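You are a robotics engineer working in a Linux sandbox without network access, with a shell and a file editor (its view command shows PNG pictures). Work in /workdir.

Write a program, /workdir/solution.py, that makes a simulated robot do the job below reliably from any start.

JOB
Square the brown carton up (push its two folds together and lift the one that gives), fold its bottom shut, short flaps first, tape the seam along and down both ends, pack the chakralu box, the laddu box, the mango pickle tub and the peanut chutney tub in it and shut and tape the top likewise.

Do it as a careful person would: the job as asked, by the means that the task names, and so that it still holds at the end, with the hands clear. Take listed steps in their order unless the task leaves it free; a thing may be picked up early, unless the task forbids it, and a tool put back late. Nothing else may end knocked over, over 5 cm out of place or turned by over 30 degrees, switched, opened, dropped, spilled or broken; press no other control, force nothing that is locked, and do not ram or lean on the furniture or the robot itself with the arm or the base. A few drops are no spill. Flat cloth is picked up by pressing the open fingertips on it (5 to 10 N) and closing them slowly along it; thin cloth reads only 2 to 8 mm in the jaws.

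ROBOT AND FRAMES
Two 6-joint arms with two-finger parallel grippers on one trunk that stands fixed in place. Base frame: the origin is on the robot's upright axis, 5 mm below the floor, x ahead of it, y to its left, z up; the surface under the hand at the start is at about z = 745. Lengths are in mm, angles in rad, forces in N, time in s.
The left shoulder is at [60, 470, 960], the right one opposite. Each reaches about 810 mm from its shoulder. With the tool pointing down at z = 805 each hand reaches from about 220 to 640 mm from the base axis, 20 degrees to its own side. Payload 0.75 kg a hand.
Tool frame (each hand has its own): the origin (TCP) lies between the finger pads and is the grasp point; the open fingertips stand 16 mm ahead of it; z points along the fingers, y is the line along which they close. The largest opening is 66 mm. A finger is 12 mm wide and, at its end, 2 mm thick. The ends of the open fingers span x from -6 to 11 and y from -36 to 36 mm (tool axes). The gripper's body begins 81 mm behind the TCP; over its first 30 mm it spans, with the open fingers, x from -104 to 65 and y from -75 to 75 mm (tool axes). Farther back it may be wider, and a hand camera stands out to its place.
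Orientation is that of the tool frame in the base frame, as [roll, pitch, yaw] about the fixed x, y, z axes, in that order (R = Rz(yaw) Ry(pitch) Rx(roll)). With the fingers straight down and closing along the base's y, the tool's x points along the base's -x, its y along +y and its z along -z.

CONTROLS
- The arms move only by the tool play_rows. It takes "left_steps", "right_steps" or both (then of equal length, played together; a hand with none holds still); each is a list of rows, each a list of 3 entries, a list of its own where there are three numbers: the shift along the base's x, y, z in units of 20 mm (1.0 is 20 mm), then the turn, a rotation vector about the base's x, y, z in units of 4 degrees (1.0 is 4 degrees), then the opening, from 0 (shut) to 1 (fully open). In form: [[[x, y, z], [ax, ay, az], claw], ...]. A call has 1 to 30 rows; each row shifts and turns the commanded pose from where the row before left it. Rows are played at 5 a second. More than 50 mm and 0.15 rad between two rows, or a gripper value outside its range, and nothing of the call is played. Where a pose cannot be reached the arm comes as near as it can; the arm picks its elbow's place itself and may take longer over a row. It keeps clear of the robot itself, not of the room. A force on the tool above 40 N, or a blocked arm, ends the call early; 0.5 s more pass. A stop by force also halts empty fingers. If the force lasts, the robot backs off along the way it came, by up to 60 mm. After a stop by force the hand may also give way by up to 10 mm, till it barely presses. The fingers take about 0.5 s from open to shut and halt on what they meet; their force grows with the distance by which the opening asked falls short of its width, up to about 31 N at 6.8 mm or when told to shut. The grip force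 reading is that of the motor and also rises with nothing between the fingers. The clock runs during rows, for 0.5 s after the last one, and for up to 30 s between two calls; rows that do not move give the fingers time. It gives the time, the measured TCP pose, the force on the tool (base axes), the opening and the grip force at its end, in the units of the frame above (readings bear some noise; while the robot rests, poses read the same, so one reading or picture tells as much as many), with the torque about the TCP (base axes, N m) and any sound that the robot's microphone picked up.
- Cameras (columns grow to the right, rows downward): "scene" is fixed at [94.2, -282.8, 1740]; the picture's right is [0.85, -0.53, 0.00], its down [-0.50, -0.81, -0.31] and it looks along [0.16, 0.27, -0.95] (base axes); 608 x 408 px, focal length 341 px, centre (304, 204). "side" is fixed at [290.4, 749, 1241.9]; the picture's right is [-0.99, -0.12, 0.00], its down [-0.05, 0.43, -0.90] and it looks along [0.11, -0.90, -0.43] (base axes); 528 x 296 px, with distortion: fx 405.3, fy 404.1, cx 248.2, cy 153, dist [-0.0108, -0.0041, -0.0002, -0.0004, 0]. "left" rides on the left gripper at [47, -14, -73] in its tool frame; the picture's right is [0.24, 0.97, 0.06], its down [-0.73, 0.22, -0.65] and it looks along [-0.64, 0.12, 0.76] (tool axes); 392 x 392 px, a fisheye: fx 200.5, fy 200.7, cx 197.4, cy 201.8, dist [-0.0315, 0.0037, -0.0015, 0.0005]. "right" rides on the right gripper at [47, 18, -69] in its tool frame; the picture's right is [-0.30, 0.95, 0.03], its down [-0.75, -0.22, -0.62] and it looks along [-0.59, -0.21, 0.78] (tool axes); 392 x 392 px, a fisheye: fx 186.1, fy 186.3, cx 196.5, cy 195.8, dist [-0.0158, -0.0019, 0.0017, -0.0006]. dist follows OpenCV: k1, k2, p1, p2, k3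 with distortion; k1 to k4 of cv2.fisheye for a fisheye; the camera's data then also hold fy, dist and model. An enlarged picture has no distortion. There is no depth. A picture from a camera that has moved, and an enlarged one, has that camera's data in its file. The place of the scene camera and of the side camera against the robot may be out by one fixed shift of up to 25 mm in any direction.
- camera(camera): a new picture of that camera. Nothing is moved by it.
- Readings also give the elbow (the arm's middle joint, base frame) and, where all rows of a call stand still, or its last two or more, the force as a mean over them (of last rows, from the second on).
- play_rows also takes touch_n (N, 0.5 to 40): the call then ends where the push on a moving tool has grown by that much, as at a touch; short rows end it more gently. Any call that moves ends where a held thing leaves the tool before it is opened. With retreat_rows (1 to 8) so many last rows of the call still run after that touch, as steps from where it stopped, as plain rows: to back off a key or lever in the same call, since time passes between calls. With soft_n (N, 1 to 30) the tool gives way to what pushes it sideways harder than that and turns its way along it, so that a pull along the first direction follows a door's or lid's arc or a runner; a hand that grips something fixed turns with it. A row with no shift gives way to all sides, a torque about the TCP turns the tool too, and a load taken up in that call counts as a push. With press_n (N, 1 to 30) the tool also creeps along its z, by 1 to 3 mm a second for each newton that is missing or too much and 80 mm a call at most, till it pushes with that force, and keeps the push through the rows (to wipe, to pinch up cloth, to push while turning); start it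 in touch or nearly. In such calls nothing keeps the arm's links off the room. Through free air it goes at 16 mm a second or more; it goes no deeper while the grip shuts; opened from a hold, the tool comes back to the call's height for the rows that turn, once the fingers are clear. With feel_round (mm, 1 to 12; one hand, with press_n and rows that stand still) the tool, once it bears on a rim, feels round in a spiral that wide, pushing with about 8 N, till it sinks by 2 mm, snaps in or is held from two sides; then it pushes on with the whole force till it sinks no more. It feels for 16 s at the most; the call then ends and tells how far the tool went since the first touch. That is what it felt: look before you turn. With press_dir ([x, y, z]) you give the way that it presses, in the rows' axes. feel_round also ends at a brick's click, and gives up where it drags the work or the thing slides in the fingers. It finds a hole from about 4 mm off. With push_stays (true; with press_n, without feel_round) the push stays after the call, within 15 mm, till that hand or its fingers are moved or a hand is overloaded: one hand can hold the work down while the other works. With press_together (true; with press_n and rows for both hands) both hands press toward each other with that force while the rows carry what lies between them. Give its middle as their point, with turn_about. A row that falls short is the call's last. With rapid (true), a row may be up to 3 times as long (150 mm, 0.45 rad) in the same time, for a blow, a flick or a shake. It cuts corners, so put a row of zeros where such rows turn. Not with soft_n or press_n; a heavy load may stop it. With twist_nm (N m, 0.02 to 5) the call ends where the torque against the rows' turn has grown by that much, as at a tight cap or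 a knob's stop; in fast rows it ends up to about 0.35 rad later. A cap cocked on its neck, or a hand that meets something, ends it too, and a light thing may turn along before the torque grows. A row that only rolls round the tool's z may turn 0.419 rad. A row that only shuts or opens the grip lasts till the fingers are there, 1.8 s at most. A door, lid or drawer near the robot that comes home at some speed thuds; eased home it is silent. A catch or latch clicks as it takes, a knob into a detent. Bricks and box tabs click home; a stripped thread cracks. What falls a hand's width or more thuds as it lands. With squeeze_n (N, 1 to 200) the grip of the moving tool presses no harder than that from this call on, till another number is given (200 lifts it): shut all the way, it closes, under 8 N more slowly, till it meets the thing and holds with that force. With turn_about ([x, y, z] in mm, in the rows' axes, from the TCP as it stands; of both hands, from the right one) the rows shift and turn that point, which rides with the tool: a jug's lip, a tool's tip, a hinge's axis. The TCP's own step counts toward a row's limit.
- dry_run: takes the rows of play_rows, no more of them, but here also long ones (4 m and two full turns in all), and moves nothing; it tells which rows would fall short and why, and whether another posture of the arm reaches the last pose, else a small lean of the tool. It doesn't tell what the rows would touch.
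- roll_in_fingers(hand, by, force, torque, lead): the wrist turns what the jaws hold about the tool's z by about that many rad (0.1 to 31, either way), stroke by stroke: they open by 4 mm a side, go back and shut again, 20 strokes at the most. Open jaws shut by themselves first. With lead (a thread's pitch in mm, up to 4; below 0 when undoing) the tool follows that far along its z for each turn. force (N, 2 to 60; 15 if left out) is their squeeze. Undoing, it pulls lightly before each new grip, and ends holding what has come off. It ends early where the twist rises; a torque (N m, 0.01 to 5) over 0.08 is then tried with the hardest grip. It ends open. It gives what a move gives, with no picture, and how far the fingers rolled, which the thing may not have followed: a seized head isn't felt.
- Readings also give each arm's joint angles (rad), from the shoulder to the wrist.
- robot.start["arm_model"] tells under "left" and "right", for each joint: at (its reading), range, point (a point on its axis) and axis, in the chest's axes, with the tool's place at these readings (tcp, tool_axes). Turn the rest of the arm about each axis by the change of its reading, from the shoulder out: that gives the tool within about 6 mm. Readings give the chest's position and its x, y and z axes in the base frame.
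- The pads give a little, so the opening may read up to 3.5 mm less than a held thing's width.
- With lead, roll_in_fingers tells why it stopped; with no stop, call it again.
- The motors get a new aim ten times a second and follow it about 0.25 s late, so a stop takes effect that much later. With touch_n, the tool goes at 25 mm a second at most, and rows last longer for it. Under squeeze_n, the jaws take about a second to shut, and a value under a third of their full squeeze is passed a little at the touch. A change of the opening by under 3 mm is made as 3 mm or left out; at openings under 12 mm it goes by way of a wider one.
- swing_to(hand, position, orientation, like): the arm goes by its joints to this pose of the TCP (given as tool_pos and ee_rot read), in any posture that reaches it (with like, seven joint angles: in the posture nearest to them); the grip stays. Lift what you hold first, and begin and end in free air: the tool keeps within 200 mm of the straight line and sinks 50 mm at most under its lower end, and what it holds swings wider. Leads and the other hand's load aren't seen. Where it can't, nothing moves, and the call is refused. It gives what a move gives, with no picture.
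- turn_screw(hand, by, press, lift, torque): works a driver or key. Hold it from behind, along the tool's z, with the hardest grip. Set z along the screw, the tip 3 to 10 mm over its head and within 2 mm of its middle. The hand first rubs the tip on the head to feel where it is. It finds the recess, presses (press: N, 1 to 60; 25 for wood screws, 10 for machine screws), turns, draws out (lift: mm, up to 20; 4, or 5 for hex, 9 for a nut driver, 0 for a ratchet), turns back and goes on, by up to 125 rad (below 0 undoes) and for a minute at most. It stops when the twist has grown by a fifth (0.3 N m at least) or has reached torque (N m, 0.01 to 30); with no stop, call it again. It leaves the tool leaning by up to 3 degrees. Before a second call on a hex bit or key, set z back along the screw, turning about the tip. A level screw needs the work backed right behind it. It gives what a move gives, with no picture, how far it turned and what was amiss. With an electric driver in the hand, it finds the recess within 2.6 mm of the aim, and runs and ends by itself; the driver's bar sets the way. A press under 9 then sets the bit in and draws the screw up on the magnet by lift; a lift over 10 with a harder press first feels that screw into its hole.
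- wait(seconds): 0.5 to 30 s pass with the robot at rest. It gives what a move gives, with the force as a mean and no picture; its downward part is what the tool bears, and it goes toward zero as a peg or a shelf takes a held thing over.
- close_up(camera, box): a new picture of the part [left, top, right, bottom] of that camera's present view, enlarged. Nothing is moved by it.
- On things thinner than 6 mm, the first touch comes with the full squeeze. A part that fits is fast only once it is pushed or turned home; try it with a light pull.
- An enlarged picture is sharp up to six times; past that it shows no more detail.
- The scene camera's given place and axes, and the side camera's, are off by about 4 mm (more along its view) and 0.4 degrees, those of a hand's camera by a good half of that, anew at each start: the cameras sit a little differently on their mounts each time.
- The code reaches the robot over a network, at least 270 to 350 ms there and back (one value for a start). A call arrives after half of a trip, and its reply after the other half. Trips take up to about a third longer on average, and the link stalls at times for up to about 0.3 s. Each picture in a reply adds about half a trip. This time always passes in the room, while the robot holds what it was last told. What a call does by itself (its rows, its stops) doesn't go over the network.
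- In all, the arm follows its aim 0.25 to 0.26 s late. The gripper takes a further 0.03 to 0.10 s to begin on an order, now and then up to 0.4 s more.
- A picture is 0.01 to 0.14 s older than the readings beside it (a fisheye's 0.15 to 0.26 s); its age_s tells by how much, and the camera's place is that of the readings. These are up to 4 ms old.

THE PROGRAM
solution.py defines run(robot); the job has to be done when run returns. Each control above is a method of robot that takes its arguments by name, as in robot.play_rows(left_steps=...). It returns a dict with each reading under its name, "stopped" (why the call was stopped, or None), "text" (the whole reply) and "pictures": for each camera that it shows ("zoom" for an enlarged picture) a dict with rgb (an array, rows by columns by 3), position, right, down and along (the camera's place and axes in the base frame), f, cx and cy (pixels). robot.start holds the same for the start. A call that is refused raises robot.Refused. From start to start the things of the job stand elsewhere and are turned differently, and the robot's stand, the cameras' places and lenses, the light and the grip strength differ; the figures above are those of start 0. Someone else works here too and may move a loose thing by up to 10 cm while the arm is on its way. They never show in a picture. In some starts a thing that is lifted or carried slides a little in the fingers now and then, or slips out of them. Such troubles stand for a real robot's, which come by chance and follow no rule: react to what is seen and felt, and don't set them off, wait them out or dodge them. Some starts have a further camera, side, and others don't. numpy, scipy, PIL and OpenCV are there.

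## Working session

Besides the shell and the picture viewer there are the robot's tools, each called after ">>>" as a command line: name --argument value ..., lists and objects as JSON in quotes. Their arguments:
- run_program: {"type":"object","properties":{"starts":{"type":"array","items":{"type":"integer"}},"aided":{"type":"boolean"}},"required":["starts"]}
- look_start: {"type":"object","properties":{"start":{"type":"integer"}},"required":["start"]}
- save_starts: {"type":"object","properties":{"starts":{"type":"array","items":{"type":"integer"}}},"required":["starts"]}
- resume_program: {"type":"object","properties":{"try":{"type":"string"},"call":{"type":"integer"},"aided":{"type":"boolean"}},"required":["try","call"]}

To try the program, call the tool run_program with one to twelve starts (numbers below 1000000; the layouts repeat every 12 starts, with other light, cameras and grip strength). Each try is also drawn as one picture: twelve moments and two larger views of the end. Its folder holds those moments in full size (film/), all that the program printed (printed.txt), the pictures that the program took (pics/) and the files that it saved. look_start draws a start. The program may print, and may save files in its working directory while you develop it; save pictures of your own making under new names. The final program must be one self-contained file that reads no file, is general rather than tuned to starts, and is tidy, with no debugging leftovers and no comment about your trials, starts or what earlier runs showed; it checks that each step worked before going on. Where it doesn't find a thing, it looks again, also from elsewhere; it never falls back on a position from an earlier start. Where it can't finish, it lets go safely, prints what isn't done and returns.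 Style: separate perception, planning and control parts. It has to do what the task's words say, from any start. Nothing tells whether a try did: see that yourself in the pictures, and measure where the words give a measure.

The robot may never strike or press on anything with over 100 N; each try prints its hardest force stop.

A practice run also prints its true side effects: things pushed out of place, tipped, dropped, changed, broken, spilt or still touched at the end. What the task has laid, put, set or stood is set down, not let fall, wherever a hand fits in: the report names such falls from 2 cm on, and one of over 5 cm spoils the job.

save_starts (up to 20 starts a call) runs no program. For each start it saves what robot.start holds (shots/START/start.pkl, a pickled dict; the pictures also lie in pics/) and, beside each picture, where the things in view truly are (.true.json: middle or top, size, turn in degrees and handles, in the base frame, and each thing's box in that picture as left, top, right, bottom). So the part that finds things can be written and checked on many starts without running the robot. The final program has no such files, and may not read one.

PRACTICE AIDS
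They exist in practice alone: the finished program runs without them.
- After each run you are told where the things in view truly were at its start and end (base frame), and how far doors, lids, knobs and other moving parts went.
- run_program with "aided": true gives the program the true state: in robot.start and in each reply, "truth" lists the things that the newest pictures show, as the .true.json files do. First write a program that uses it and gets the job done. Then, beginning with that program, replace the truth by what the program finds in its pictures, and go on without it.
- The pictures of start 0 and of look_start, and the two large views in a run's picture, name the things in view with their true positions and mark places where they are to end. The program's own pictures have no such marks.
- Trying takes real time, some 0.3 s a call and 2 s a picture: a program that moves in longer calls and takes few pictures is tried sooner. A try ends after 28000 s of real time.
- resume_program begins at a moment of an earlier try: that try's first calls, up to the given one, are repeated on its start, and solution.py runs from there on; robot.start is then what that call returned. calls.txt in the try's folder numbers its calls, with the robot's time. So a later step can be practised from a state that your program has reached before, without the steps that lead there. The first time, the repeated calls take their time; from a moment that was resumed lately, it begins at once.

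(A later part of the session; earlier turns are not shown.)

```bash
cd /workdir && cat s/h_job.py
```

```text
# =========================================================================== job

def station(x, y, yaw):
    return BASE.moved((x, y, 0), yaw)


def best_of(plan, cases):
    """The ways that plan gives for the first of the cases that is good enough, or else for the best one."""
    best, best_merit, failure = None, -np.inf, NoRoom('there is no free place')
    for case in cases:
        try:
            ways = plan(*case)
        except NoRoom as error:
            failure = error
            continue
        merit = min(way.merit for way in ways)
        if merit > best_merit:
            best, best_merit = ways, merit
        if merit > 10:
            break
    if best is None:
        raise failure
    return best


class Worker:
    """What the steps of the job have in common: looking for things, getting at them, and moving them."""
    MIDDLE, TAPING = station(421, -110, -57.5), station(410, -176, -51.5)

    def __init__(self, robot):
        self.rig = Rig(robot)
        self.room, (self.left, self.right) = self.rig.room, self.rig.hands
        self.eyes, self.things = Eyes(robot, self.room), self.room.things
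        self.load, self.gun_home, self.gun_place, self.outcomes = None, None, None, []

    @property
    def carton(self):
        return self.things['carton']

    def nearest_hand(self, point):
        return min(self.rig.hands, key=lambda hand: math.dist(point, hand.arm.shoulder))

    def views_from(self, hand, postures):
        """The joint readings and the hand camera's view in each of the postures."""
        views = []
        for posture in postures:
            self.rig.travel(hand, posture, 1.0)
            self.rig.wait()
            views.append((hand.joints, self.eyes.from_hand(hand)))
        self.rig.park(hand)
        return views

    def seek(self, name, *guesses):
        """Finds a thing: where it is guessed to be, else anywhere in the scene camera's view, else with the hands' cameras."""
        if isinstance(guesses[0], Gun):
            guesses = [resting for guess in guesses for resting in guess.restings(self.room.table)]
        if self.eyes.find(name, *guesses):
            return
        self.rig.park(*(hand for hand in self.rig.hands if not hand.held))
        if self.eyes.scan(name, guesses, self.eyes.tiles()) and self.eyes.find(name, self.things[name]):
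            return
        if 'carton' in self.things and self.carton.encloses(guesses[0]) and self.things.get(name) is guesses[0]:
            return  # it was let go in the carton, whose walls hide it
        for middle in [guesses[0].origin] + self.eyes.TILES:
            hand = next((self.rig.hands[hand is self.left] for hand in self.rig.hands if hand.held), self.nearest_hand(middle))
            views = self.views_from(hand, self.room.viewpoints(hand, middle, 2, distances=(330, 400)))
            if self.eyes.scan(name, guesses, [(middle, view) for _, view in views]):
                return
        raise Failed(f'the {name} is nowhere to be seen')

    def find_carton(self):
        """Sees which of the outcomes the last handling of the carton has had."""
        self.seek('carton', *self.outcomes or [self.carton])
        self.outcomes = []

    def has_moved(self, name, before):
        """Finds a thing again. If someone has moved the gun from its place, it belongs where they left it."""
        self.seek(name, before)
        moved = not self.things[name].near(before, 8, 4)
        if moved and isinstance(before, Gun) and before.near(self.gun_home, 20, 10):
            self.gun_home = self.things[name]
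        return moved

    def look_round(self):
        """Finds again whatever seems to have moved, and tells whether anything has."""
        return any([self.has_moved(name, self.things[name]) for name in self.eyes.moved_things()])

    def approach(self, plan):
        """Takes the hands to the beginning of the ways that plan gives. What is in the way is set aside first."""
        for _ in range(6):
            ways = plan()
            blockers = sorted(name for way in ways for name in way.blockers)
            if blockers:
                try:
                    self.set_aside(blockers[0], ways)
                except NoRoom:
                    with self.room.leaving(blockers[0]):
                        return self.approach(plan)
                continue
            for way in ways:
                self.rig.travel(way.hand, way.path[0], way.poses('ready')[0].grip)
            if not self.look_round() and all(np.allclose(way.hand.aim, way.path[0]) for way in ways):
                return ways
        raise Failed('the way could not be cleared')

    def hover(self, name, plan):
        """Takes a hand to just above a thing, by a way that is told in the thing's frame, and sees that it is still there."""
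        def in_place():
            self.rig.wait()
            return self.eyes.locate(name, [(self.eyes.from_hand(way.hand), way.frame)], 20, 9, sure=0.35) and self.things[name].near(way.frame, 10, 6)

        for _ in range(3):
            way, = self.approach(plan)
            if in_place():
                way.frame = self.things[name]
                self.rig.arrive([way], 'over', 50, within=1.5)
                if in_place():
                    return way
                self.rig.perform([way], 'ready', 60)
            self.rig.park()
            self.has_moved(name, way.frame)
        raise Failed(f'the {name} was not seen under the hand')

    def grasp(self, name, plan):
        """Shuts a hand on a thing and lifts it."""
        way = self.hover(name, plan)
        hand, thing = way.hand, way.frame
        self.rig.perform([way], 'reach', 40)
        if hand.tool.origin[2] > hand.goal.origin[2] + 8:
            raise Failed(f'the fingers did not get down beside the {name}')
        del self.things[name]
        self.load, hand.held, hand.weight = (name, way), way.poses('reach')[0].inner(thing), 0.0
        self.rig.jaws(hand, 0.0, squeeze_n=thing.SQUEEZE)
        self.rig.wait()
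        if hand.has_lost_hold:
            raise Failed(f'the jaws missed the {name}')
        hand.weight = 0.6 * thing.WEIGHT * way.lifts
        self.rig.perform([way], 'lift', 55, 20)
        hand.weight /= 0.6
        return way

    def release(self):
        """Opens the jaws that hold the load, and takes it to rest where it is."""
        name, way = self.load
        hand = way.hand
        thing = hand.tool.outer(hand.held)
        self.things[name] = thing.restings(self.room.table + 2 * CARD * self.carton.encloses(thing))[0]
        self.load, hand.held = None, None
        self.rig.jaws(hand, way.poses('ready')[0].grip)
        self.rig.jaws(hand, hand.grip, squeeze_n=200)

    def put_back(self):
        """Sets the load down where it was taken from."""
        name, way = self.load
        hand, poses = way.hand, way.poses('lift')
        strides = [hand.goal.strides(pose, 25, 10) for pose in poses]
        if min(strides) > 1:
            self.rig.travel(hand, hand.arm.posture(poses[-1], way.path[-1]))
        else:
            poses = poses[:1 + strides.index(1)]
        hand.weight *= 0.6
        self.rig.trace({hand: poses[::-1]}, 55, 20)
        self.release()
        self.rig.perform([way], 'ready', 60)
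        self.rig.park()
        self.seek(name, self.things[name])

    def withdraw(self):
        """After a failure: frees the hands, puts back what they hold, and parks them."""
        name = self.load and self.load[0]
        for hand in self.rig.hands:
            thing = hand.held and hand.tool.outer(hand.held)
            if thing and (hand.has_lost_hold or thing.lies_flat and thing.solid().lowest() < self.room.table + 12):
                self.release()
        for hand in self.rig.hands:
            self.rig.back_off(hand)
        self.rig.park(*(hand for hand in self.rig.hands if not hand.held))
        if self.load:
            self.put_back()
        elif name:
            self.seek(name, self.things[name])

    def move(self, name, plan):
        """Grasps a loose thing, takes it along the way that plan gives, and sees where it has got to."""
        with self.room.leaving(name):
            way = self.grasp(name, plan)
        self.rig.perform([way], 'carry', 60)
        self.release()
        self.rig.perform([way], 'leave', 60)
        self.rig.park()
        self.seek(name, self.things[name], way.frame)

    def lay_gun_flat(self):
        """Takes a gun that has slipped back to where it was taken from. If it lies on its face, it is stood up first."""
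        def plan(goal):
            gun, handle = self.things['tape gun'], vec(-70, -17, 0)
            up, turn = gun.axes[2], wrap(goal.yaw - gun.yaw)
            if up[2] < -0.5:
                choices = [goal], [handle], (72, -72), (turn, 0), [0]
            else:
                choices = [goal], [Gun.ROLL + 34 * up - 2 * UP], [math.copysign(55, -up[1])], (turn, turn - math.copysign(360, turn)), (0, 55)
            return [self.room.choose(self.nearest_hand(gun.origin), gun, laying_the_gun_down, [gun], [self.room.table], *choices, (0, 0.4, -0.4), (1, -1),
                                     touching=['tape gun'], takes=gun)]

        for _ in range(4):
            if self.things['tape gun'].lies_flat:
                return
            goals = list(itertools.islice(self.free_places('tape gun', (0, -30, -60), self.gun_place), 0, 300, 5))
            self.move('tape gun', lambda: best_of(plan, [(goal,) for goal in goals]))
        raise Failed('the tape gun could not be laid flat')

    def shift(self, name, goals):
        """Moves a loose thing to the first of the goals that suits. Goods are lifted a little; the gun is drawn over the table."""
        def plan(goal):
            thing = self.things[name]
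            lift, hand = 55 * isinstance(thing, Good), self.nearest_hand(thing.origin)
            return [self.room.choose(hand, thing, shifting, [thing.inner(goal)], [lift], grasps_of(thing, (0, 26, -20)), touching=[name], takes=thing)]

        self.move(name, lambda: best_of(plan, [(goal,) for goal in goals]))

    def make_handy(self, name, plan, carton):
        """Shifts a thing if it lies awkwardly for the way that plan gives for it, with the carton standing so."""
        def handy(thing):
            try:
                way, = plan(thing)
            except NoRoom:
                return False
            way.hemmed(Room.gaps(way.swept, {'carton': carton.solid()}))
            return way.ease > 0.1 and way.gap > 3

        if not handy(self.things[name]):
            self.shift(name, list(itertools.islice(filter(handy, self.free_places(name, (0, 15, -15, 30, -30))), 6)))

    def take(self, name, plan):
        self.make_handy(name, plan, self.carton)
        return self.grasp(name, lambda: plan(self.things[name]))

    def free_places(self, name, turns=(0,), about=None):
        """Places to which a loose thing may go, nearest first. It comes no nearer to the table's edge than is known to be safe."""
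        thing, solids = about or self.things[name], self.room.solids(name, 'table').values()
        places = (thing.moved(rot(UP, azimuth) @ X * distance, turn) for distance in range(0, 310, 30) for turn in turns
                  for azimuth in range(0, 360, 30 if distance else 360))
        return (place for place in places if place.origin[0] > min(thing.origin[0] - 1, 360)
                and min(solid.distance(place.rim()).min() for solid in solids) > (35 if about or isinstance(thing, Good) else 15))

    def set_aside(self, name, ways):
        if self.load:
            raise NoRoom(f'the {name} is in the way')
        swept = np.vstack([way.swept for way in ways])
        self.rig.park()
        places = (place for place in self.free_places(name) if (place.solid().distance(swept[:, :3]) - swept[:, 3]).min() > 20
                  and np.linalg.norm((place.rim() - self.MIDDLE.origin)[:, :2], axis=1).min() > 240)
        self.shift(name, list(itertools.islice(places, 24)))

    def carry(self, goals):
        """Takes the carton between both hands to the first of the goals that suits.
        A goal is a station, a roll about the carton's length, and a lift."""
        def plan(goal, roll, lift):
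            stages = moving_carton(self.carton, goal, roll, lift)
            sweeps = np.insert(np.vstack([stage.rim() for stage in stages[2:]]), 3, 2.0, axis=1)
            pairs, ways = (0, 180, -20, 160, 20, 200, -40, 140, 40, 220)[:10 if roll else 2], []
            for hand in (self.right, self.left):
                leans = (0.24,) if roll else (0.8, 1.2) if hand is self.right and self.carton.flaps.any() else (0.24, 0.3)
                ways.append(self.room.choose(hand, BASE, clasping, [stages], [-hand.side], [27 if roll else 41], pairs, leans, (0.2, 0.0), sweeps=sweeps))
            ways[0].stages = stages
            return ways

        ways = self.approach(lambda: best_of(plan, goals))
        first, *_, last = ways[0].stages
        self.outcomes = [last, first.but(origin=last.origin, axes=rot(UP, last.yaw - first.yaw) @ first.axes).rested(self.room.table), first]
        self.rig.perform(ways, 'press', 30)
        self.rig.perform(ways, 'carry', 40, 18)
        self.things['carton'] = last
        self.rig.perform(ways, 'leave', 30)
        self.find_carton()
        self.rig.park()

    def bring(self, goal):
        """Has the carton stand at a station, with the end that is to be worked on uppermost."""
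        aim = goal
        for moves in range(7):
            if self.carton.roll:
                rolls = (-90, 90) if abs(self.carton.roll) == 180 else (-self.carton.roll,)
                self.carry([(station(*place), roll, lift) for lift in (14, 48) for place in ROLLING for roll in rolls])
            elif goal is None or self.carton.near(goal, max(8, 5 + 2 * moves), 2.5):
                return
            else:
                self.carry([(aim, 0, 0), (goal, 0, 0)])
                aim = goal.moved(np.clip(aim.origin - self.carton.origin, -7, 7))  # the soft arms fall short
        raise Failed('the carton could not be brought to its place')


ROLLING = [(415, -30, -70), (415, -30, -80), (415, -30, -90), (440, -30, -80), (390, -30, -80)]


class Job(Worker):
    """The steps of the job. Each of them checks its result, and is tried anew if it fails."""
    TRIES = 8

    def __init__(self, robot):
        super().__init__(robot)
        self.tried, self.packed = 0, []
        self.todo = [('find the carton and calibrate the arms', self.calibrate), ('find the other things', self.survey),
                     ('square the carton up', self.square), *self.shutting('bottom'), ('turn the carton over', self.turn_over),
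                     *((f'pack the {name}', self.pack, name) for name in GOODS), *self.shutting('top'), ('put the tape gun back', self.tidy)]

    def shutting(self, end):
        return [(f"fold the {end}'s short flaps", self.fold_short_flaps), (f"fold the {end}'s far flap", self.fold_far_flap),
                (f"fold the {end}'s near flap", self.fold_near_flap), (f'tape the {end}', self.tape)]

    def do(self):
        while self.todo and self.attempt(*self.todo[0]):
            self.todo.pop(0)
        if self.todo:
            self.attempt('let go', self.withdraw)
        print('Not done: ' + '; '.join(step[0] for step in self.todo) + '.' if self.todo else 'The carton is packed and taped.')

    def attempt(self, title, step, *arguments):
        for self.tried in range(self.TRIES):
            try:
                if self.tried:
                    self.recover()
                step(*arguments)
                return True
            except Failed as failure:
                print(f'Trying to {title}: {failure}.')
        return False

    def recover(self):
        self.withdraw()
        if self.gun_home:
            self.find_carton()
            self.look_round()
            self.lay_gun_flat()

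    def calibrate(self):
        """Finds the flat carton, and from both hands' views of it how the arms, the cameras and the table truly stand."""
        for hand in self.rig.hands:
            self.rig.swing(hand, hand.aim)
        self.rig.park()
        self.eyes.locate('leaflet', [(self.eyes.overhead(vec(720, 0, 850)[None], 420), Leaflet((690, 0, TABLE), rot(UP, -90)))], 280, 180)
        flat = Carton((410, -40, 0), rot(UP, -90) @ rot(X, 90), Carton.FLAT)
        self.seek('carton', *(flat.rested(TABLE + rise) for rise in (0, -13, 13, -26, 26)))
        shots = {hand.calibration: self.views_from(hand, self.room.viewpoints(hand, self.carton.origin, 14)) for hand in self.rig.hands}
        (carton, offsets, calibrations), counts = calibrate(self.carton, self.eyes.around([self.carton], 40), shots)
        if counts[:, 0].sum() < 0.85 * counts[:, 1].sum():
            raise Failed('the views of the carton do not agree')
        self.things['carton'], self.eyes.offsets, self.room.table = carton, offsets, carton.solid().lowest()
        self.left.calibration, self.right.calibration = calibrations

    def survey(self):
        if 'leaflet' in self.things:
            self.eyes.find('leaflet', self.things['leaflet'].rested(self.room.table))
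        tiles = self.eyes.tiles()
        for name, thing in {'tape gun': Gun(BASE.origin, BASE.axes), **GOODS}.items():
            guess = self.MIDDLE.outer(thing).rested(self.room.table)
            self.seek(name, self.things[name] if self.eyes.scan(name, [guess], tiles) else guess)
        self.gun_home = self.gun_place = self.things['tape gun']

    def square(self):
        def plan(v, drift):
            wall = station(*self.carton.point(-WIDTH / 2 * vec(cos(self.carton.skew), sin(self.carton.skew), 0))[:2], self.carton.yaw).moved(UP * self.room.table)
            rise = (0, 1.5, -1.5)[self.tried % 3]
            return [self.room.choose(hand, wall, squaring, [-hand.side], [self.carton.skew], [v], [drift], [rise], (-1, 1), touching=('carton', 'table'))
                    for hand in self.rig.hands]

        def tip(way):
            return way.frame.local(way.hand.tool.point(Pose.TIP))

        def span():
            return math.dist(*map(tip, ways))

        def standing(skew):
            fold = ways[0].phases['raise'][-1].point(Pose.TIP)[0]
            return ways[0].frame.outer(self.carton.but(origin=X * (fold + END + WIDTH / 2 * cos(skew)), axes=rot(X, 90), skew=skew)).rested(self.room.table)

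        rig = self.rig
        if self.carton.skew > 78:
            return
        ways = self.approach(lambda: best_of(plan, itertools.product((-15, 15, -40, 40), (60, 30, 0))))
        self.outcomes = [standing(skew) for skew in (88, 78, 98, 66, 54, 42, 30, 15, Carton.FLAT)]
        rig.perform(ways, 'lower', 30)
        rig.feel({way.hand: -1.5 * UP for way in ways})
        for way in ways:
            way.frame = way.frame.moved(UP * tip(way)[2])
        rig.perform(ways, 'hover', 40)
        rig.arrive(ways, 'level', 20, within=0.6)
        rig.feel({way.hand: 1.5 * way.hand.side * way.frame.axes[:, 0] for way in ways})
        for way in ways:
            way.frame = way.frame.moved(way.frame.axes[:, 0] * (tip(way) - way.phases['squeeze'][0].point(Pose.TIP))[0])
        rig.perform(ways, 'squeeze', 20)
        if self.carton.skew < 25 and span() < LENGTH + WIDTH - 35:
            raise Failed('a fingertip slid off its fold')
        rig.perform(ways, 'lift', 40)
        if self.carton.skew < 25 and span() > LENGTH + WIDTH - 6:
            rig.trace({way.hand: way.poses('ready', 'hover', 'level', 'squeeze', 'lift')[::-1] for way in ways}, 40)
            raise Failed('the folds did not part')
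        rig.perform(ways, 'raise', 40)
        rig.perform(ways, 'hold', 40)
        self.things['carton'] = standing(88)
        rig.perform(ways, 'give way', 100)
        rig.park(self.left)
        rig.perform(ways, 'bend', 40)
        rig.wait(2)
        rig.perform(ways, 'leave', 30)
        rig.park()
        self.find_carton()
        if self.carton.skew < 78:
            raise Failed('the carton has sprung back')

    def check_flaps(self, flaps, expected, least):
        self.outcomes = [self.carton.folded(flaps, expected), self.carton]
        self.things['carton'] = self.outcomes[0]
        self.rig.park()
        self.find_carton()
        angles = self.eyes.flap_angles(*flaps)
        if min(angles) < least:
            self.things['carton'] = self.carton.folded(flaps, angles)
            raise Failed('a flap has sprung back')
        self.things['carton'] = self.carton.folded(flaps, expected)

    def fold_short_flaps(self):
        """Folds both short flaps right in, and holds them there till they have lost their spring."""
        self.bring(self.MIDDLE)
        ways = self.approach(lambda: [self.room.choose(hand, self.carton, folding_a_short_flap, [-hand.side], (1, -1), (0, 0.15, -0.15, 0.3, -0.3))
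                                      for hand in self.rig.hands])
        self.rig.perform(ways, 'fold', 30)
        self.rig.wait(25)
        self.rig.perform(ways, 'leave', 30)
        self.check_flaps([LEFT, RIGHT], 80, least=68)

    def fold_far_flap(self):
        rig = self.rig
        self.bring(self.MIDDLE)
        push, wedge = self.approach(lambda: [self.room.choose(self.left, self.carton, folding_the_far_flap, (1, -1), (0, -0.15, -0.3)),
                                             self.room.choose(self.right, self.carton, wedging_the_short_flaps)])
        rig.perform([wedge], 'lower', 50)
        rig.perform([wedge], 'wedge', 15)
        rig.jaws(self.right, 1.0)
        rig.perform([push], 'fold', 12)
        rig.jaws(self.right, 0.4)
        rig.perform([wedge], 'leave', 100)
        rig.wait(15)
        rig.perform([push], 'leave', 40)
        self.check_flaps([FAR], 52, least=40)

    def fold_near_flap(self):
        rig = self.rig
        self.bring(self.MIDDLE)
        push, brace = ways = self.approach(lambda: [self.room.choose(self.right, self.carton, folding_the_near_flap, (1, -1)),
                                                    self.room.choose(self.left, self.carton, bracing_the_far_wall, (1, -1), (-0.45, -0.35))])
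        rig.perform(ways, 'touch', 30)
        (stand,), outward, lean = brace.poses('touch'), self.carton.axes[:, 1], 0.0
        for pose in push.poses('fold'):
            lean = np.clip(lean + (self.left.tool.origin - stand.origin) @ outward, -3, 25)  # the soft arm must not yield
            rig.trace({self.right: [pose], self.left: [stand.moved(-lean * outward)]}, 8)
        rig.wait(15)
        rig.perform(ways, 'leave', 30)
        self.check_flaps([NEAR], 52, least=38)

    def lay_tape(self):
        """Makes one pass with the gun, while the other hand holds the flaps down."""
        rig, force, rise = self.rig, (5.9, 6.9, 5.2)[self.tried % 3], (0, 0, -3, 3)[self.tried % 4]
        roller, holder = self.approach(lambda: [self.room.choose(self.right, self.carton, taping, [self.right.held], [force], [rise]),
                                                self.room.choose(self.left, self.carton, holding_the_flaps_down, (1, -1), (-28, -35))])
        rig.perform([holder], 'hold', 30)
        loose, shut = self.carton, self.carton.folded([NEAR, RIGHT, FAR, LEFT], 90)
        if not self.eyes.locate('carton', [(self.eyes.around([shut], 40), shut)], 25, 8, sure=0.42):
            raise Failed('the flaps did not go down')
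        self.things['carton'] = self.carton.but(flaps=loose.flaps)
        self.right.held = self.eyes.held_gun(self.right)
        roller = self.room.choose(self.right, self.carton, taping, [self.right.held], [force], [rise])
        rig.perform([roller], 'right end', 20, 12)
        rig.heard = ''
        rig.perform([roller], 'first half', 20, 12)
        if rig.heard.count('rip') < 2:
            raise Failed('no tape was heard to come off the roll')
        self.things['carton'] = self.carton.but(flaps=shut.flaps)
        rig.perform([holder], 'give way', 35)
        rig.perform([roller], 'second half', 20, 12)
        rig.perform([roller], 'left end', 20, 12)
        rig.perform([roller], 'cut', 40, 15)
        rig.perform([holder], 'leave', 80)

    def is_taped(self):
        if not self.eyes.taped(self.eyes.around([self.carton]), [(u, 0, LONG_HINGE + CARD / 2) for u in range(-102, 103, 6)]):
            return False
        for hand in self.rig.hands:
            end = -hand.side
            postures = self.room.viewpoints(hand, self.carton.point((end * END, 0, 30)), 1, self.carton.yaw + 90 + 90 * end + vec(0, -25, 25), (25, 40), (150, 190))
            for _, view in self.views_from(hand, postures):
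                if not self.eyes.taped(view, [(end * END, 0, z) for z in range(8, 45, 6)]):
                    return False
        return True

    def tape(self):
        def lifting(gun):
            return [self.room.choose(self.right, gun, lifting_the_gun, (1, -1), (0, 30, -30), (0, -60, 60, -120), (0, -60, 60), touching=['tape gun'], takes=gun)]

        if self.carton.flaps[0].min() == 90 and self.is_taped():
            return
        self.make_handy('tape gun', lifting, self.carton.but(origin=self.TAPING.origin, axes=self.TAPING.axes).rested(self.room.table))
        self.bring(self.TAPING)
        self.gun_place = self.take('tape gun', lifting).frame
        self.lay_tape()
        self.rig.park(self.left)
        self.put_back()
        self.find_carton()
        if not self.is_taped():
            raise Failed('the tape does not run all the way')

    def turn_over(self):
        if self.carton.flaps[0].any():
            self.things['carton'] = self.carton.flipped()
        self.bring(None)

    def put_in(self, name):
        good = self.things[name]
        hand = self.nearest_hand(good.origin)

        def put():
            return best_of(lambda column, row: [self.room.choose(hand, self.carton, putting_in, [good], [hand.side], [column], [row])],
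                           free_slots(good, self.packed))

        self.bring(station(407, 80 * hand.side, 4 * hand.side - 90) if good.is_tub else station(403, 37 * hand.side, 10 * hand.side - 90))
        put()
        self.take(name, lambda thing: [self.room.choose(hand, thing, picking_up, grasps_of(thing), touching=[name])])
        way, = self.approach(put)
        self.rig.perform([way], 'lower', 40)
        self.release()
        self.rig.trace({hand: [pose.but(grip=1.0) for pose in way.poses('lower')[::-1]]}, 60)
        self.rig.park()
        self.find_carton()
        self.seek(name, self.things[name])

    def pack(self, name):
        if not self.carton.encloses(self.things[name]):
            self.put_in(name)
        if not self.carton.encloses(self.things[name]):
            raise Failed(f'the {name} lies outside the carton')
        self.packed.append(self.carton.inner(self.things.pop(name)))

    def tidy(self):
        self.look_round()
        if not self.things['tape gun'].near(self.gun_home, 25, 17):
            self.bring(self.MIDDLE)
            self.shift('tape gun', [self.gun_home])
        if not self.things['tape gun'].near(self.gun_home, 35, 22):
            raise Failed('the tape gun is not where it was')


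def run(robot):
    Job(robot).do()
```

```bash
cd /workdir && cat s/f_strokes.py
```

```text
# A stroke is a function that gives named phases of poses. The hand travels freely to the first pose, and straight from there on.

def fingertips(place, pointing, closing, grip=0.0):
    """The pose that has the middle of the fingertips at this place."""
    axes = tool_axes(pointing, closing)
    return Pose(place - axes @ Pose.TIP, axes, grip)


def squaring(end, skew, v, drift, rise, sign):
    """Told from the middle of the wall that lies on the table. At end 1 the fingertips push into the fold that gives and lift it,
    at end -1 they hold against the other fold. The carton is bent well past square, as it springs back."""
    def tip(u, z, force=(0, 0, 0), lean=30):
        if end < 0:
            pose = fingertips((u, v, z), (sin(lean), 0, -cos(lean)), sign * X)
        else:  # across the fold, as the fingertips' thin side would be pinched in it
            pose = fingertips((u - 1.7 + 8.5 * cos(lean), v, z + 0.25 - 8.5 * sin(lean)), (-sin(lean), 0, -cos(lean)), -Y)
        return pose.but(push=(Pose.TIP, force @ pose.axes))

    def fold(t, down=0):
        late, force = np.interp(t, [30, 80], [0, 1]), end * X * np.interp(t, [8, 20, 50, 80], [14, 9, 3.5, 0])
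        if end < 0:
            return tip(drift * late - 111.5, 2, force, 30 + 7 * late)
        return tip(drift * late + 111.5 + WIDTH * cos(t), WIDTH * sin(t) + 2 - down, force, np.interp(t, [100, 135], [30, 18]))

    u, z = (-111.5, 3.2) if end < 0 else (111.5 + WIDTH * cos(skew), WIDTH * sin(skew) + 3 + rise)
    out = -128 if end < 0 else 274
    phases = {'ready': [tip(out, 70)], 'lower': [tip(out, 10 + 2 * end)], 'hover': [tip(out, z + 14)], 'level': [tip(u + 14 * end, z), tip(u + 6 * end, z)],
              'squeeze': [tip(u, z, force * end * X) for force in (2, 4, 6)] + [fold(skew + 2)] * 4,
              'lift': [fold(max(t, skew)) for t in range(10, 36, 5)], 'raise': [fold(max(t, skew)) for t in range(40, 86, 5)]}
    if end < 0:
        return {**phases, 'give way': [tip(drift - 135, 30, lean=37), tip(drift - 160, 100, lean=37)]}
    return {**phases, 'hold': [fold(85, 14)], 'bend': [fold(t, np.interp(t, [95, 115, 138], [14, 6, 4])) for t in range(90, 139, 4)],
            'leave': [fold(t, -3) for t in range(135, 89, -5)] + [fold(86, -40)]}


def moving_carton(carton, goal, roll, lift):
    """The stages of the carton's way to the goal, on which it is lifted so far and rolled so far about its length."""
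    table, lying, stages = carton.solid().lowest(), rot(UP, -carton.yaw) @ carton.axes, [carton]
    for t in np.linspace(0, 1, 3 + abs(roll) // 10):
        axes = rot(UP, carton.yaw + wrap(goal.yaw - carton.yaw) * t * t) @ rot(X, roll * t) @ lying
        stages.append(carton.but(origin=carton.origin + (goal.origin - carton.origin) * min(1.0, 2 * t), axes=axes).rested(table + lift))
    return stages + [stages[-1].rested(table)]


def clasping(stages, end, height, pair, lean, away):
    """Open fingertips press on a short wall and go with the carton through the stages. They grip only when nearly head-on."""
    spot = np.clip(stages[0].axes[2] + stages[-1].axes[2], -1, 1)[1:] * (34, height - 18 * abs(sin(pair)))

    def pose(carton, gap):
        length, closing = carton.axes[:, 0], carton.axes @ vec(0, cos(pair), sin(pair))
        across = np.cross(closing, length)
        axes = tool_axes(across * np.clip((away * np.cross(UP, length) - lean * UP) @ across, -lean, lean) - end * length, closing)
        corner = vec(np.clip(-30 * end * axes[:, 0] @ length, -6, 6), 0, 16)
        return Pose(carton.point((end * (END + gap), *spot)) - axes @ corner, axes, 1.0)

    return {'ready': [pose(stages[0], 22)], 'press': [pose(stages[0], -10)], 'carry': [pose(stage, -10) for stage in stages[1:]],
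            'leave': [pose(stages[-1], 20)]}


def beside_flap(which, angle, radius, off):
    """The distance from the carton's middle, and the height, of a point so far up a flap and so far off its outer side."""
    reach, height = (END, SHORT_HINGE) if which in (LEFT, RIGHT) else (SIDE, LONG_HINGE)
    return reach - CARD / 2 - radius * sin(angle) + off * cos(angle), height + radius * cos(angle) + off * sin(angle)


def folding_a_short_flap(end, sign, sway):
    def pose(angle, off):
        u, z = beside_flap(RIGHT, angle, np.interp(angle, [0, 135], [38, 33]), 3.8 + off)
        lean = np.interp(angle, [0, 135], [42, 20])
        return fingertips((end * u, 0, z), (-end * sin(lean), sway, -cos(lean)), (sign, 0, 0))

    return {'ready': [pose(0, 16)], 'fold': [pose(angle, -4 * (angle > 100)) for angle in np.linspace(0, 135, 13)],
            'leave': [pose(angle, 0) for angle in (120, 105, 90, 60)] + [pose(60, 25)]}


def wedging_the_short_flaps():
    """The open fingers go down between the short flaps' edges; that holds these down, and the carton by them."""
    def pose(z, grip):
        return fingertips((0, -29, z), (0, 0.1, -1), X, grip)

    return {'ready': [pose(110, 0.9)], 'lower': [pose(60, 0.9)], 'wedge': [pose(21, 0.9)], 'leave': [pose(150, 0.4)]}


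def folding_the_far_flap(sign, sway):
    def pose(angle, off=0):
        v, z = beside_flap(FAR, angle, 62, 4.8 + off)
        return fingertips((-80, v, z), (0.8, np.interp(angle, [0, 60], [-0.25, 0]) + sway, -0.6), (0, sign, 0))

    return {'ready': [pose(0, 15)], 'fold': [pose(angle) for angle in range(0, 91, 10)] + [pose(90, -15)],
            'leave': [pose(angle) for angle in (90, 75, 60, 45)] + [pose(45, 20)]}


def folding_the_near_flap(sign):
    def pose(angle, off=0):
        v, z = beside_flap(NEAR, angle, np.interp(angle, [10, 45], [35, 62]), 6.8 + off)
        return fingertips((-50, -v, z), (0, 0.6, -0.8), (sign, 0, 0), 1.0)

    return {'ready': [pose(0, 15)], 'touch': [pose(0)], 'fold': [pose(angle) for angle in range(10, 91, 10)] + [pose(90, -15)],
            'leave': [pose(angle) for angle in (90, 75, 60, 45)] + [pose(45, 25)]}


def bracing_the_far_wall(sign, sway):
    def pose(gap):
        return fingertips((-50, SIDE + 1 + gap, 43), (0.72, sway, -0.55), (0, sign, 0))

    return {'ready': [pose(20)], 'touch': [pose(0)], 'leave': [pose(20)]}


def holding_the_flaps_down(sign, sway):
    """First a finger presses on each long flap. Once these are taped at the other end, the hand presses beside the seam."""
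    def both(z, grip):
        return fingertips((-75, 0, z), rot(UP, sway) @ vec(0.9, 0, -0.43), rot(UP, sway) @ Y * sign, grip)

    def beside(z):
        return fingertips((-45, 55, z), (0.54, -0.6, -0.58), (0.6 * sign, 0.54 * sign, 0))

    return {'ready': [both(120, 0.8)], 'hold': [both(80, 0.8), both(60, 0.6), both(10, 0.5)],
            'give way': [both(85, 0.5), beside(78), beside(12)], 'leave': [beside(85)]}


GUN_GRASP = Pose((-44, -17, -5), tool_axes((0.8, 0, -1), -Y), 0.7)
GUN_TOWS = [Pose((x, -17, 0), tool_axes((*lean, -1), closing), 0.7) for x, *lean in
            ((-75, 0, 0), (-110, 0.2, 0), (-135, 0.5, 0), (-80, -0.5, 0), (-90, 0, 0.3), (-90, 0, -0.3)) for closing in (-Y, Y)]


def taping(gun, force, rise):
    """The roller of the gun, which is told in the tool's frame, goes up the right wall, along the seam and down the left wall.
    On the walls it halts again and again to press the tape on."""
    def pose(u, z, pitch, force_u=0.0, force_z=0.0):
        axes, roller = rot(Y, pitch) @ rot(X, 90) @ gun.axes.T, gun.point(Gun.ROLLER)
        return Pose(vec(u, 0, z + 1.2 * abs(force_u)) - axes @ roller, axes, 0.0).but(push=(roller, vec(force_u, 0, force_z) @ axes))

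    def along_wall(end, pitch, heights):
        presses = [pose(end * wall, z + rise, pitch, (end * force - 0.6) * share) for z in heights for share in (0.5, 1, 1, 1, 1, 1)]
        return [pose(end * wall, heights[0], pitch), *presses, pose(end * wall, heights[-1], pitch)]

    wall, top = END + Gun.ROLLER_RADIUS, LONG_HINGE + CARD / 2 + Gun.ROLLER_RADIUS
    return {'ready': [pose(wall + 22, 5, 138)], 'right end': along_wall(1, 140, (2, 16, 30, 43)),
            'first half': [pose(wall + 8, 60, 135), pose(118, top + 16, 112), pose(106, top + 12, 84)] + [pose(u, top, 82, 0.7, 5) for u in (102, 102, 102, 75, 45)],
            'second half': [pose(u, top, 80, 0.7, 5) for u in (20, -10, -40, -70, -102, -102, -102)],
            'left end': [pose(-110, top + 3, 78), pose(-wall - 8, top + 3, 55), pose(-wall - 16, 48, 32)] + along_wall(-1, 26, (42, 30, 18, 7)),
            'cut': [pose(-wall - 8, 8, 30), pose(-wall - 20, 30, 45), pose(-wall - 20, 130, 70)]}


def lifting_the_gun(sign, turn, ahead, across):
    """Told in the gun's frame. The gun is rolled upright on the table before it is lifted, so that it does not pivot in the fingers."""
    lift = []
    for roll in range(0, 91, 10):
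        axes = rot(UP, turn * roll / 90) @ rot(Y, 20 * sin(roll)) @ rot(X, sign * roll)
        gun = Gun(GUN_GRASP.origin + vec(ahead, across, 0) * roll / 90 - axes @ GUN_GRASP.origin, axes)
        lift.append(gun.rested(3 * max(0, roll - 70) - 29).outer(GUN_GRASP).but(grip=0.0))
    return {'ready': [GUN_GRASP.moved(UP * 80)], 'over': [GUN_GRASP.moved(UP * 50)], 'reach': [GUN_GRASP], 'lift': lift}


def laying_the_gun_down(gun, table, goal, spot, roll, turn, lift, lean, sign):
    """Told in the frame of the gun. Held at this spot, it is taken to the goal and rolled over there till it is past its balance."""
    def pose(share, rise, tilt):
        axes = rot(UP, turn * share) @ level @ rot(Y, 15 * tilt) @ rot(X, roll * tilt) @ level.T @ gun.axes
        stage = Gun(gun.point(spot) * (1 - share) + goal.point(spot) * share - axes @ spot, axes)
        return gun.inner(stage.rested(table + rise)).outer(grasp).but(grip=0.0)

    level, up = rot(UP, gun.yaw), gun.axes[2]
    grasp = gun.inner(Pose(gun.point(spot), level @ tool_axes((lean, 0, -1), sign * Y), 1.0 if spot[0] > 0 else 0.8))
    carry = [pose(share, lift, 0) for share in (0.25, 0.5, 0.75, 1)] + [pose(1, 0, tilt) for tilt in np.linspace(0, 1, 6)]
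    return {'ready': [grasp.moved(up * 70)], 'over': [grasp.moved(up * 48)], 'reach': [grasp], 'lift': [pose(0, 0, 0), pose(0, lift, 0)],
            'carry': carry, 'leave': [carry[-1].moved(-70 * carry[-1].axes[:, 2]).but(grip=grasp.grip)]}


def grasp_of(good, turn, lean=26):
    """Told in the good's frame. The tool leans, so that in the carton its camera passes over a long flap."""
    return BASE.moved(0, turn).outer(Pose((0, -4 if good.is_tub else 4, good.size[2] / 2 + 3), rot(X, lean) @ tool_axes(-UP, -X), 1.0))


def grasps_of(thing, leans=(26,)):
    if isinstance(thing, Gun):
        return GUN_TOWS
    return [grasp_of(thing, turn, lean) for lean in leans for turn in (range(0, 360, 30) if thing.is_tub else (90, -90))]


def picking_up(grasp):
    return {'ready': [grasp.moved(UP * 65)], 'over': [grasp.moved(UP * 24)], 'reach': [grasp], 'lift': [grasp.moved(UP * z).but(grip=0.0) for z in (0, 50)]}


def shifting(goal, lift, grasp):
    """Told in the frame of the thing that is shifted to the goal."""
    there = goal.outer(grasp)
    shut = [pose.but(grip=0.0) for pose in (grasp, grasp.moved(UP * lift), there.moved(UP * lift), there)]
    return {'ready': [grasp.moved(UP * 70)], 'over': [grasp.moved(UP * 36)], 'reach': [grasp], 'lift': shut[:2], 'carry': shut[2:],
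            'leave': [there.moved(UP * 60)]}


def slot_for(good, column, row):
    return vec(66 * column, row * min(36, WIDTH / 2 - good.size[0] / 2 - 4), good.size[2] / 2 - SHORT_HINGE)


def free_slots(good, packed):
    """The places in the carton, as (column, row), where none of the packed goods lies. Boxes belong at the ends, tubs between them."""
    slots = [(column, row) for row in (1, -1) for column in (1, -1, 0)
             if all(other.solid().distance(slot_for(good, column, row)) > 0.3 * good.size[0] for other in packed)]
    return [slot for slot in slots if good.is_tub == (slot[0] == 0)] or slots


def putting_in(good, side, column, row):
    """To get to an end column, the fingers reach in under the short flap."""
    poses = []
    for share, u, v, z in ((0, 51, 20, 190), (0, 46, 20, 150), (0.3, 32, 3, 95), (0.8, 12, 0, 45), (1, 1, 0, 15), (1, 0, 0, 0)):
        axes = rot(Y, -18 * share * column if column else side * (10 * share - 14)) @ rot(UP, -90 * row)
        rest = CARD * (abs(column) - 0.5) - SHORT_HINGE + np.abs(axes[2]) @ good.size / 2
        middle = *(slot_for(good, column, row)[:2] - (column * u, row * v)), rest + z
        poses.append(Frame(middle, axes).outer(grasp_of(good, 90)).but(grip=0.0))
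    return {'ready': poses[:1], 'lower': poses}
```

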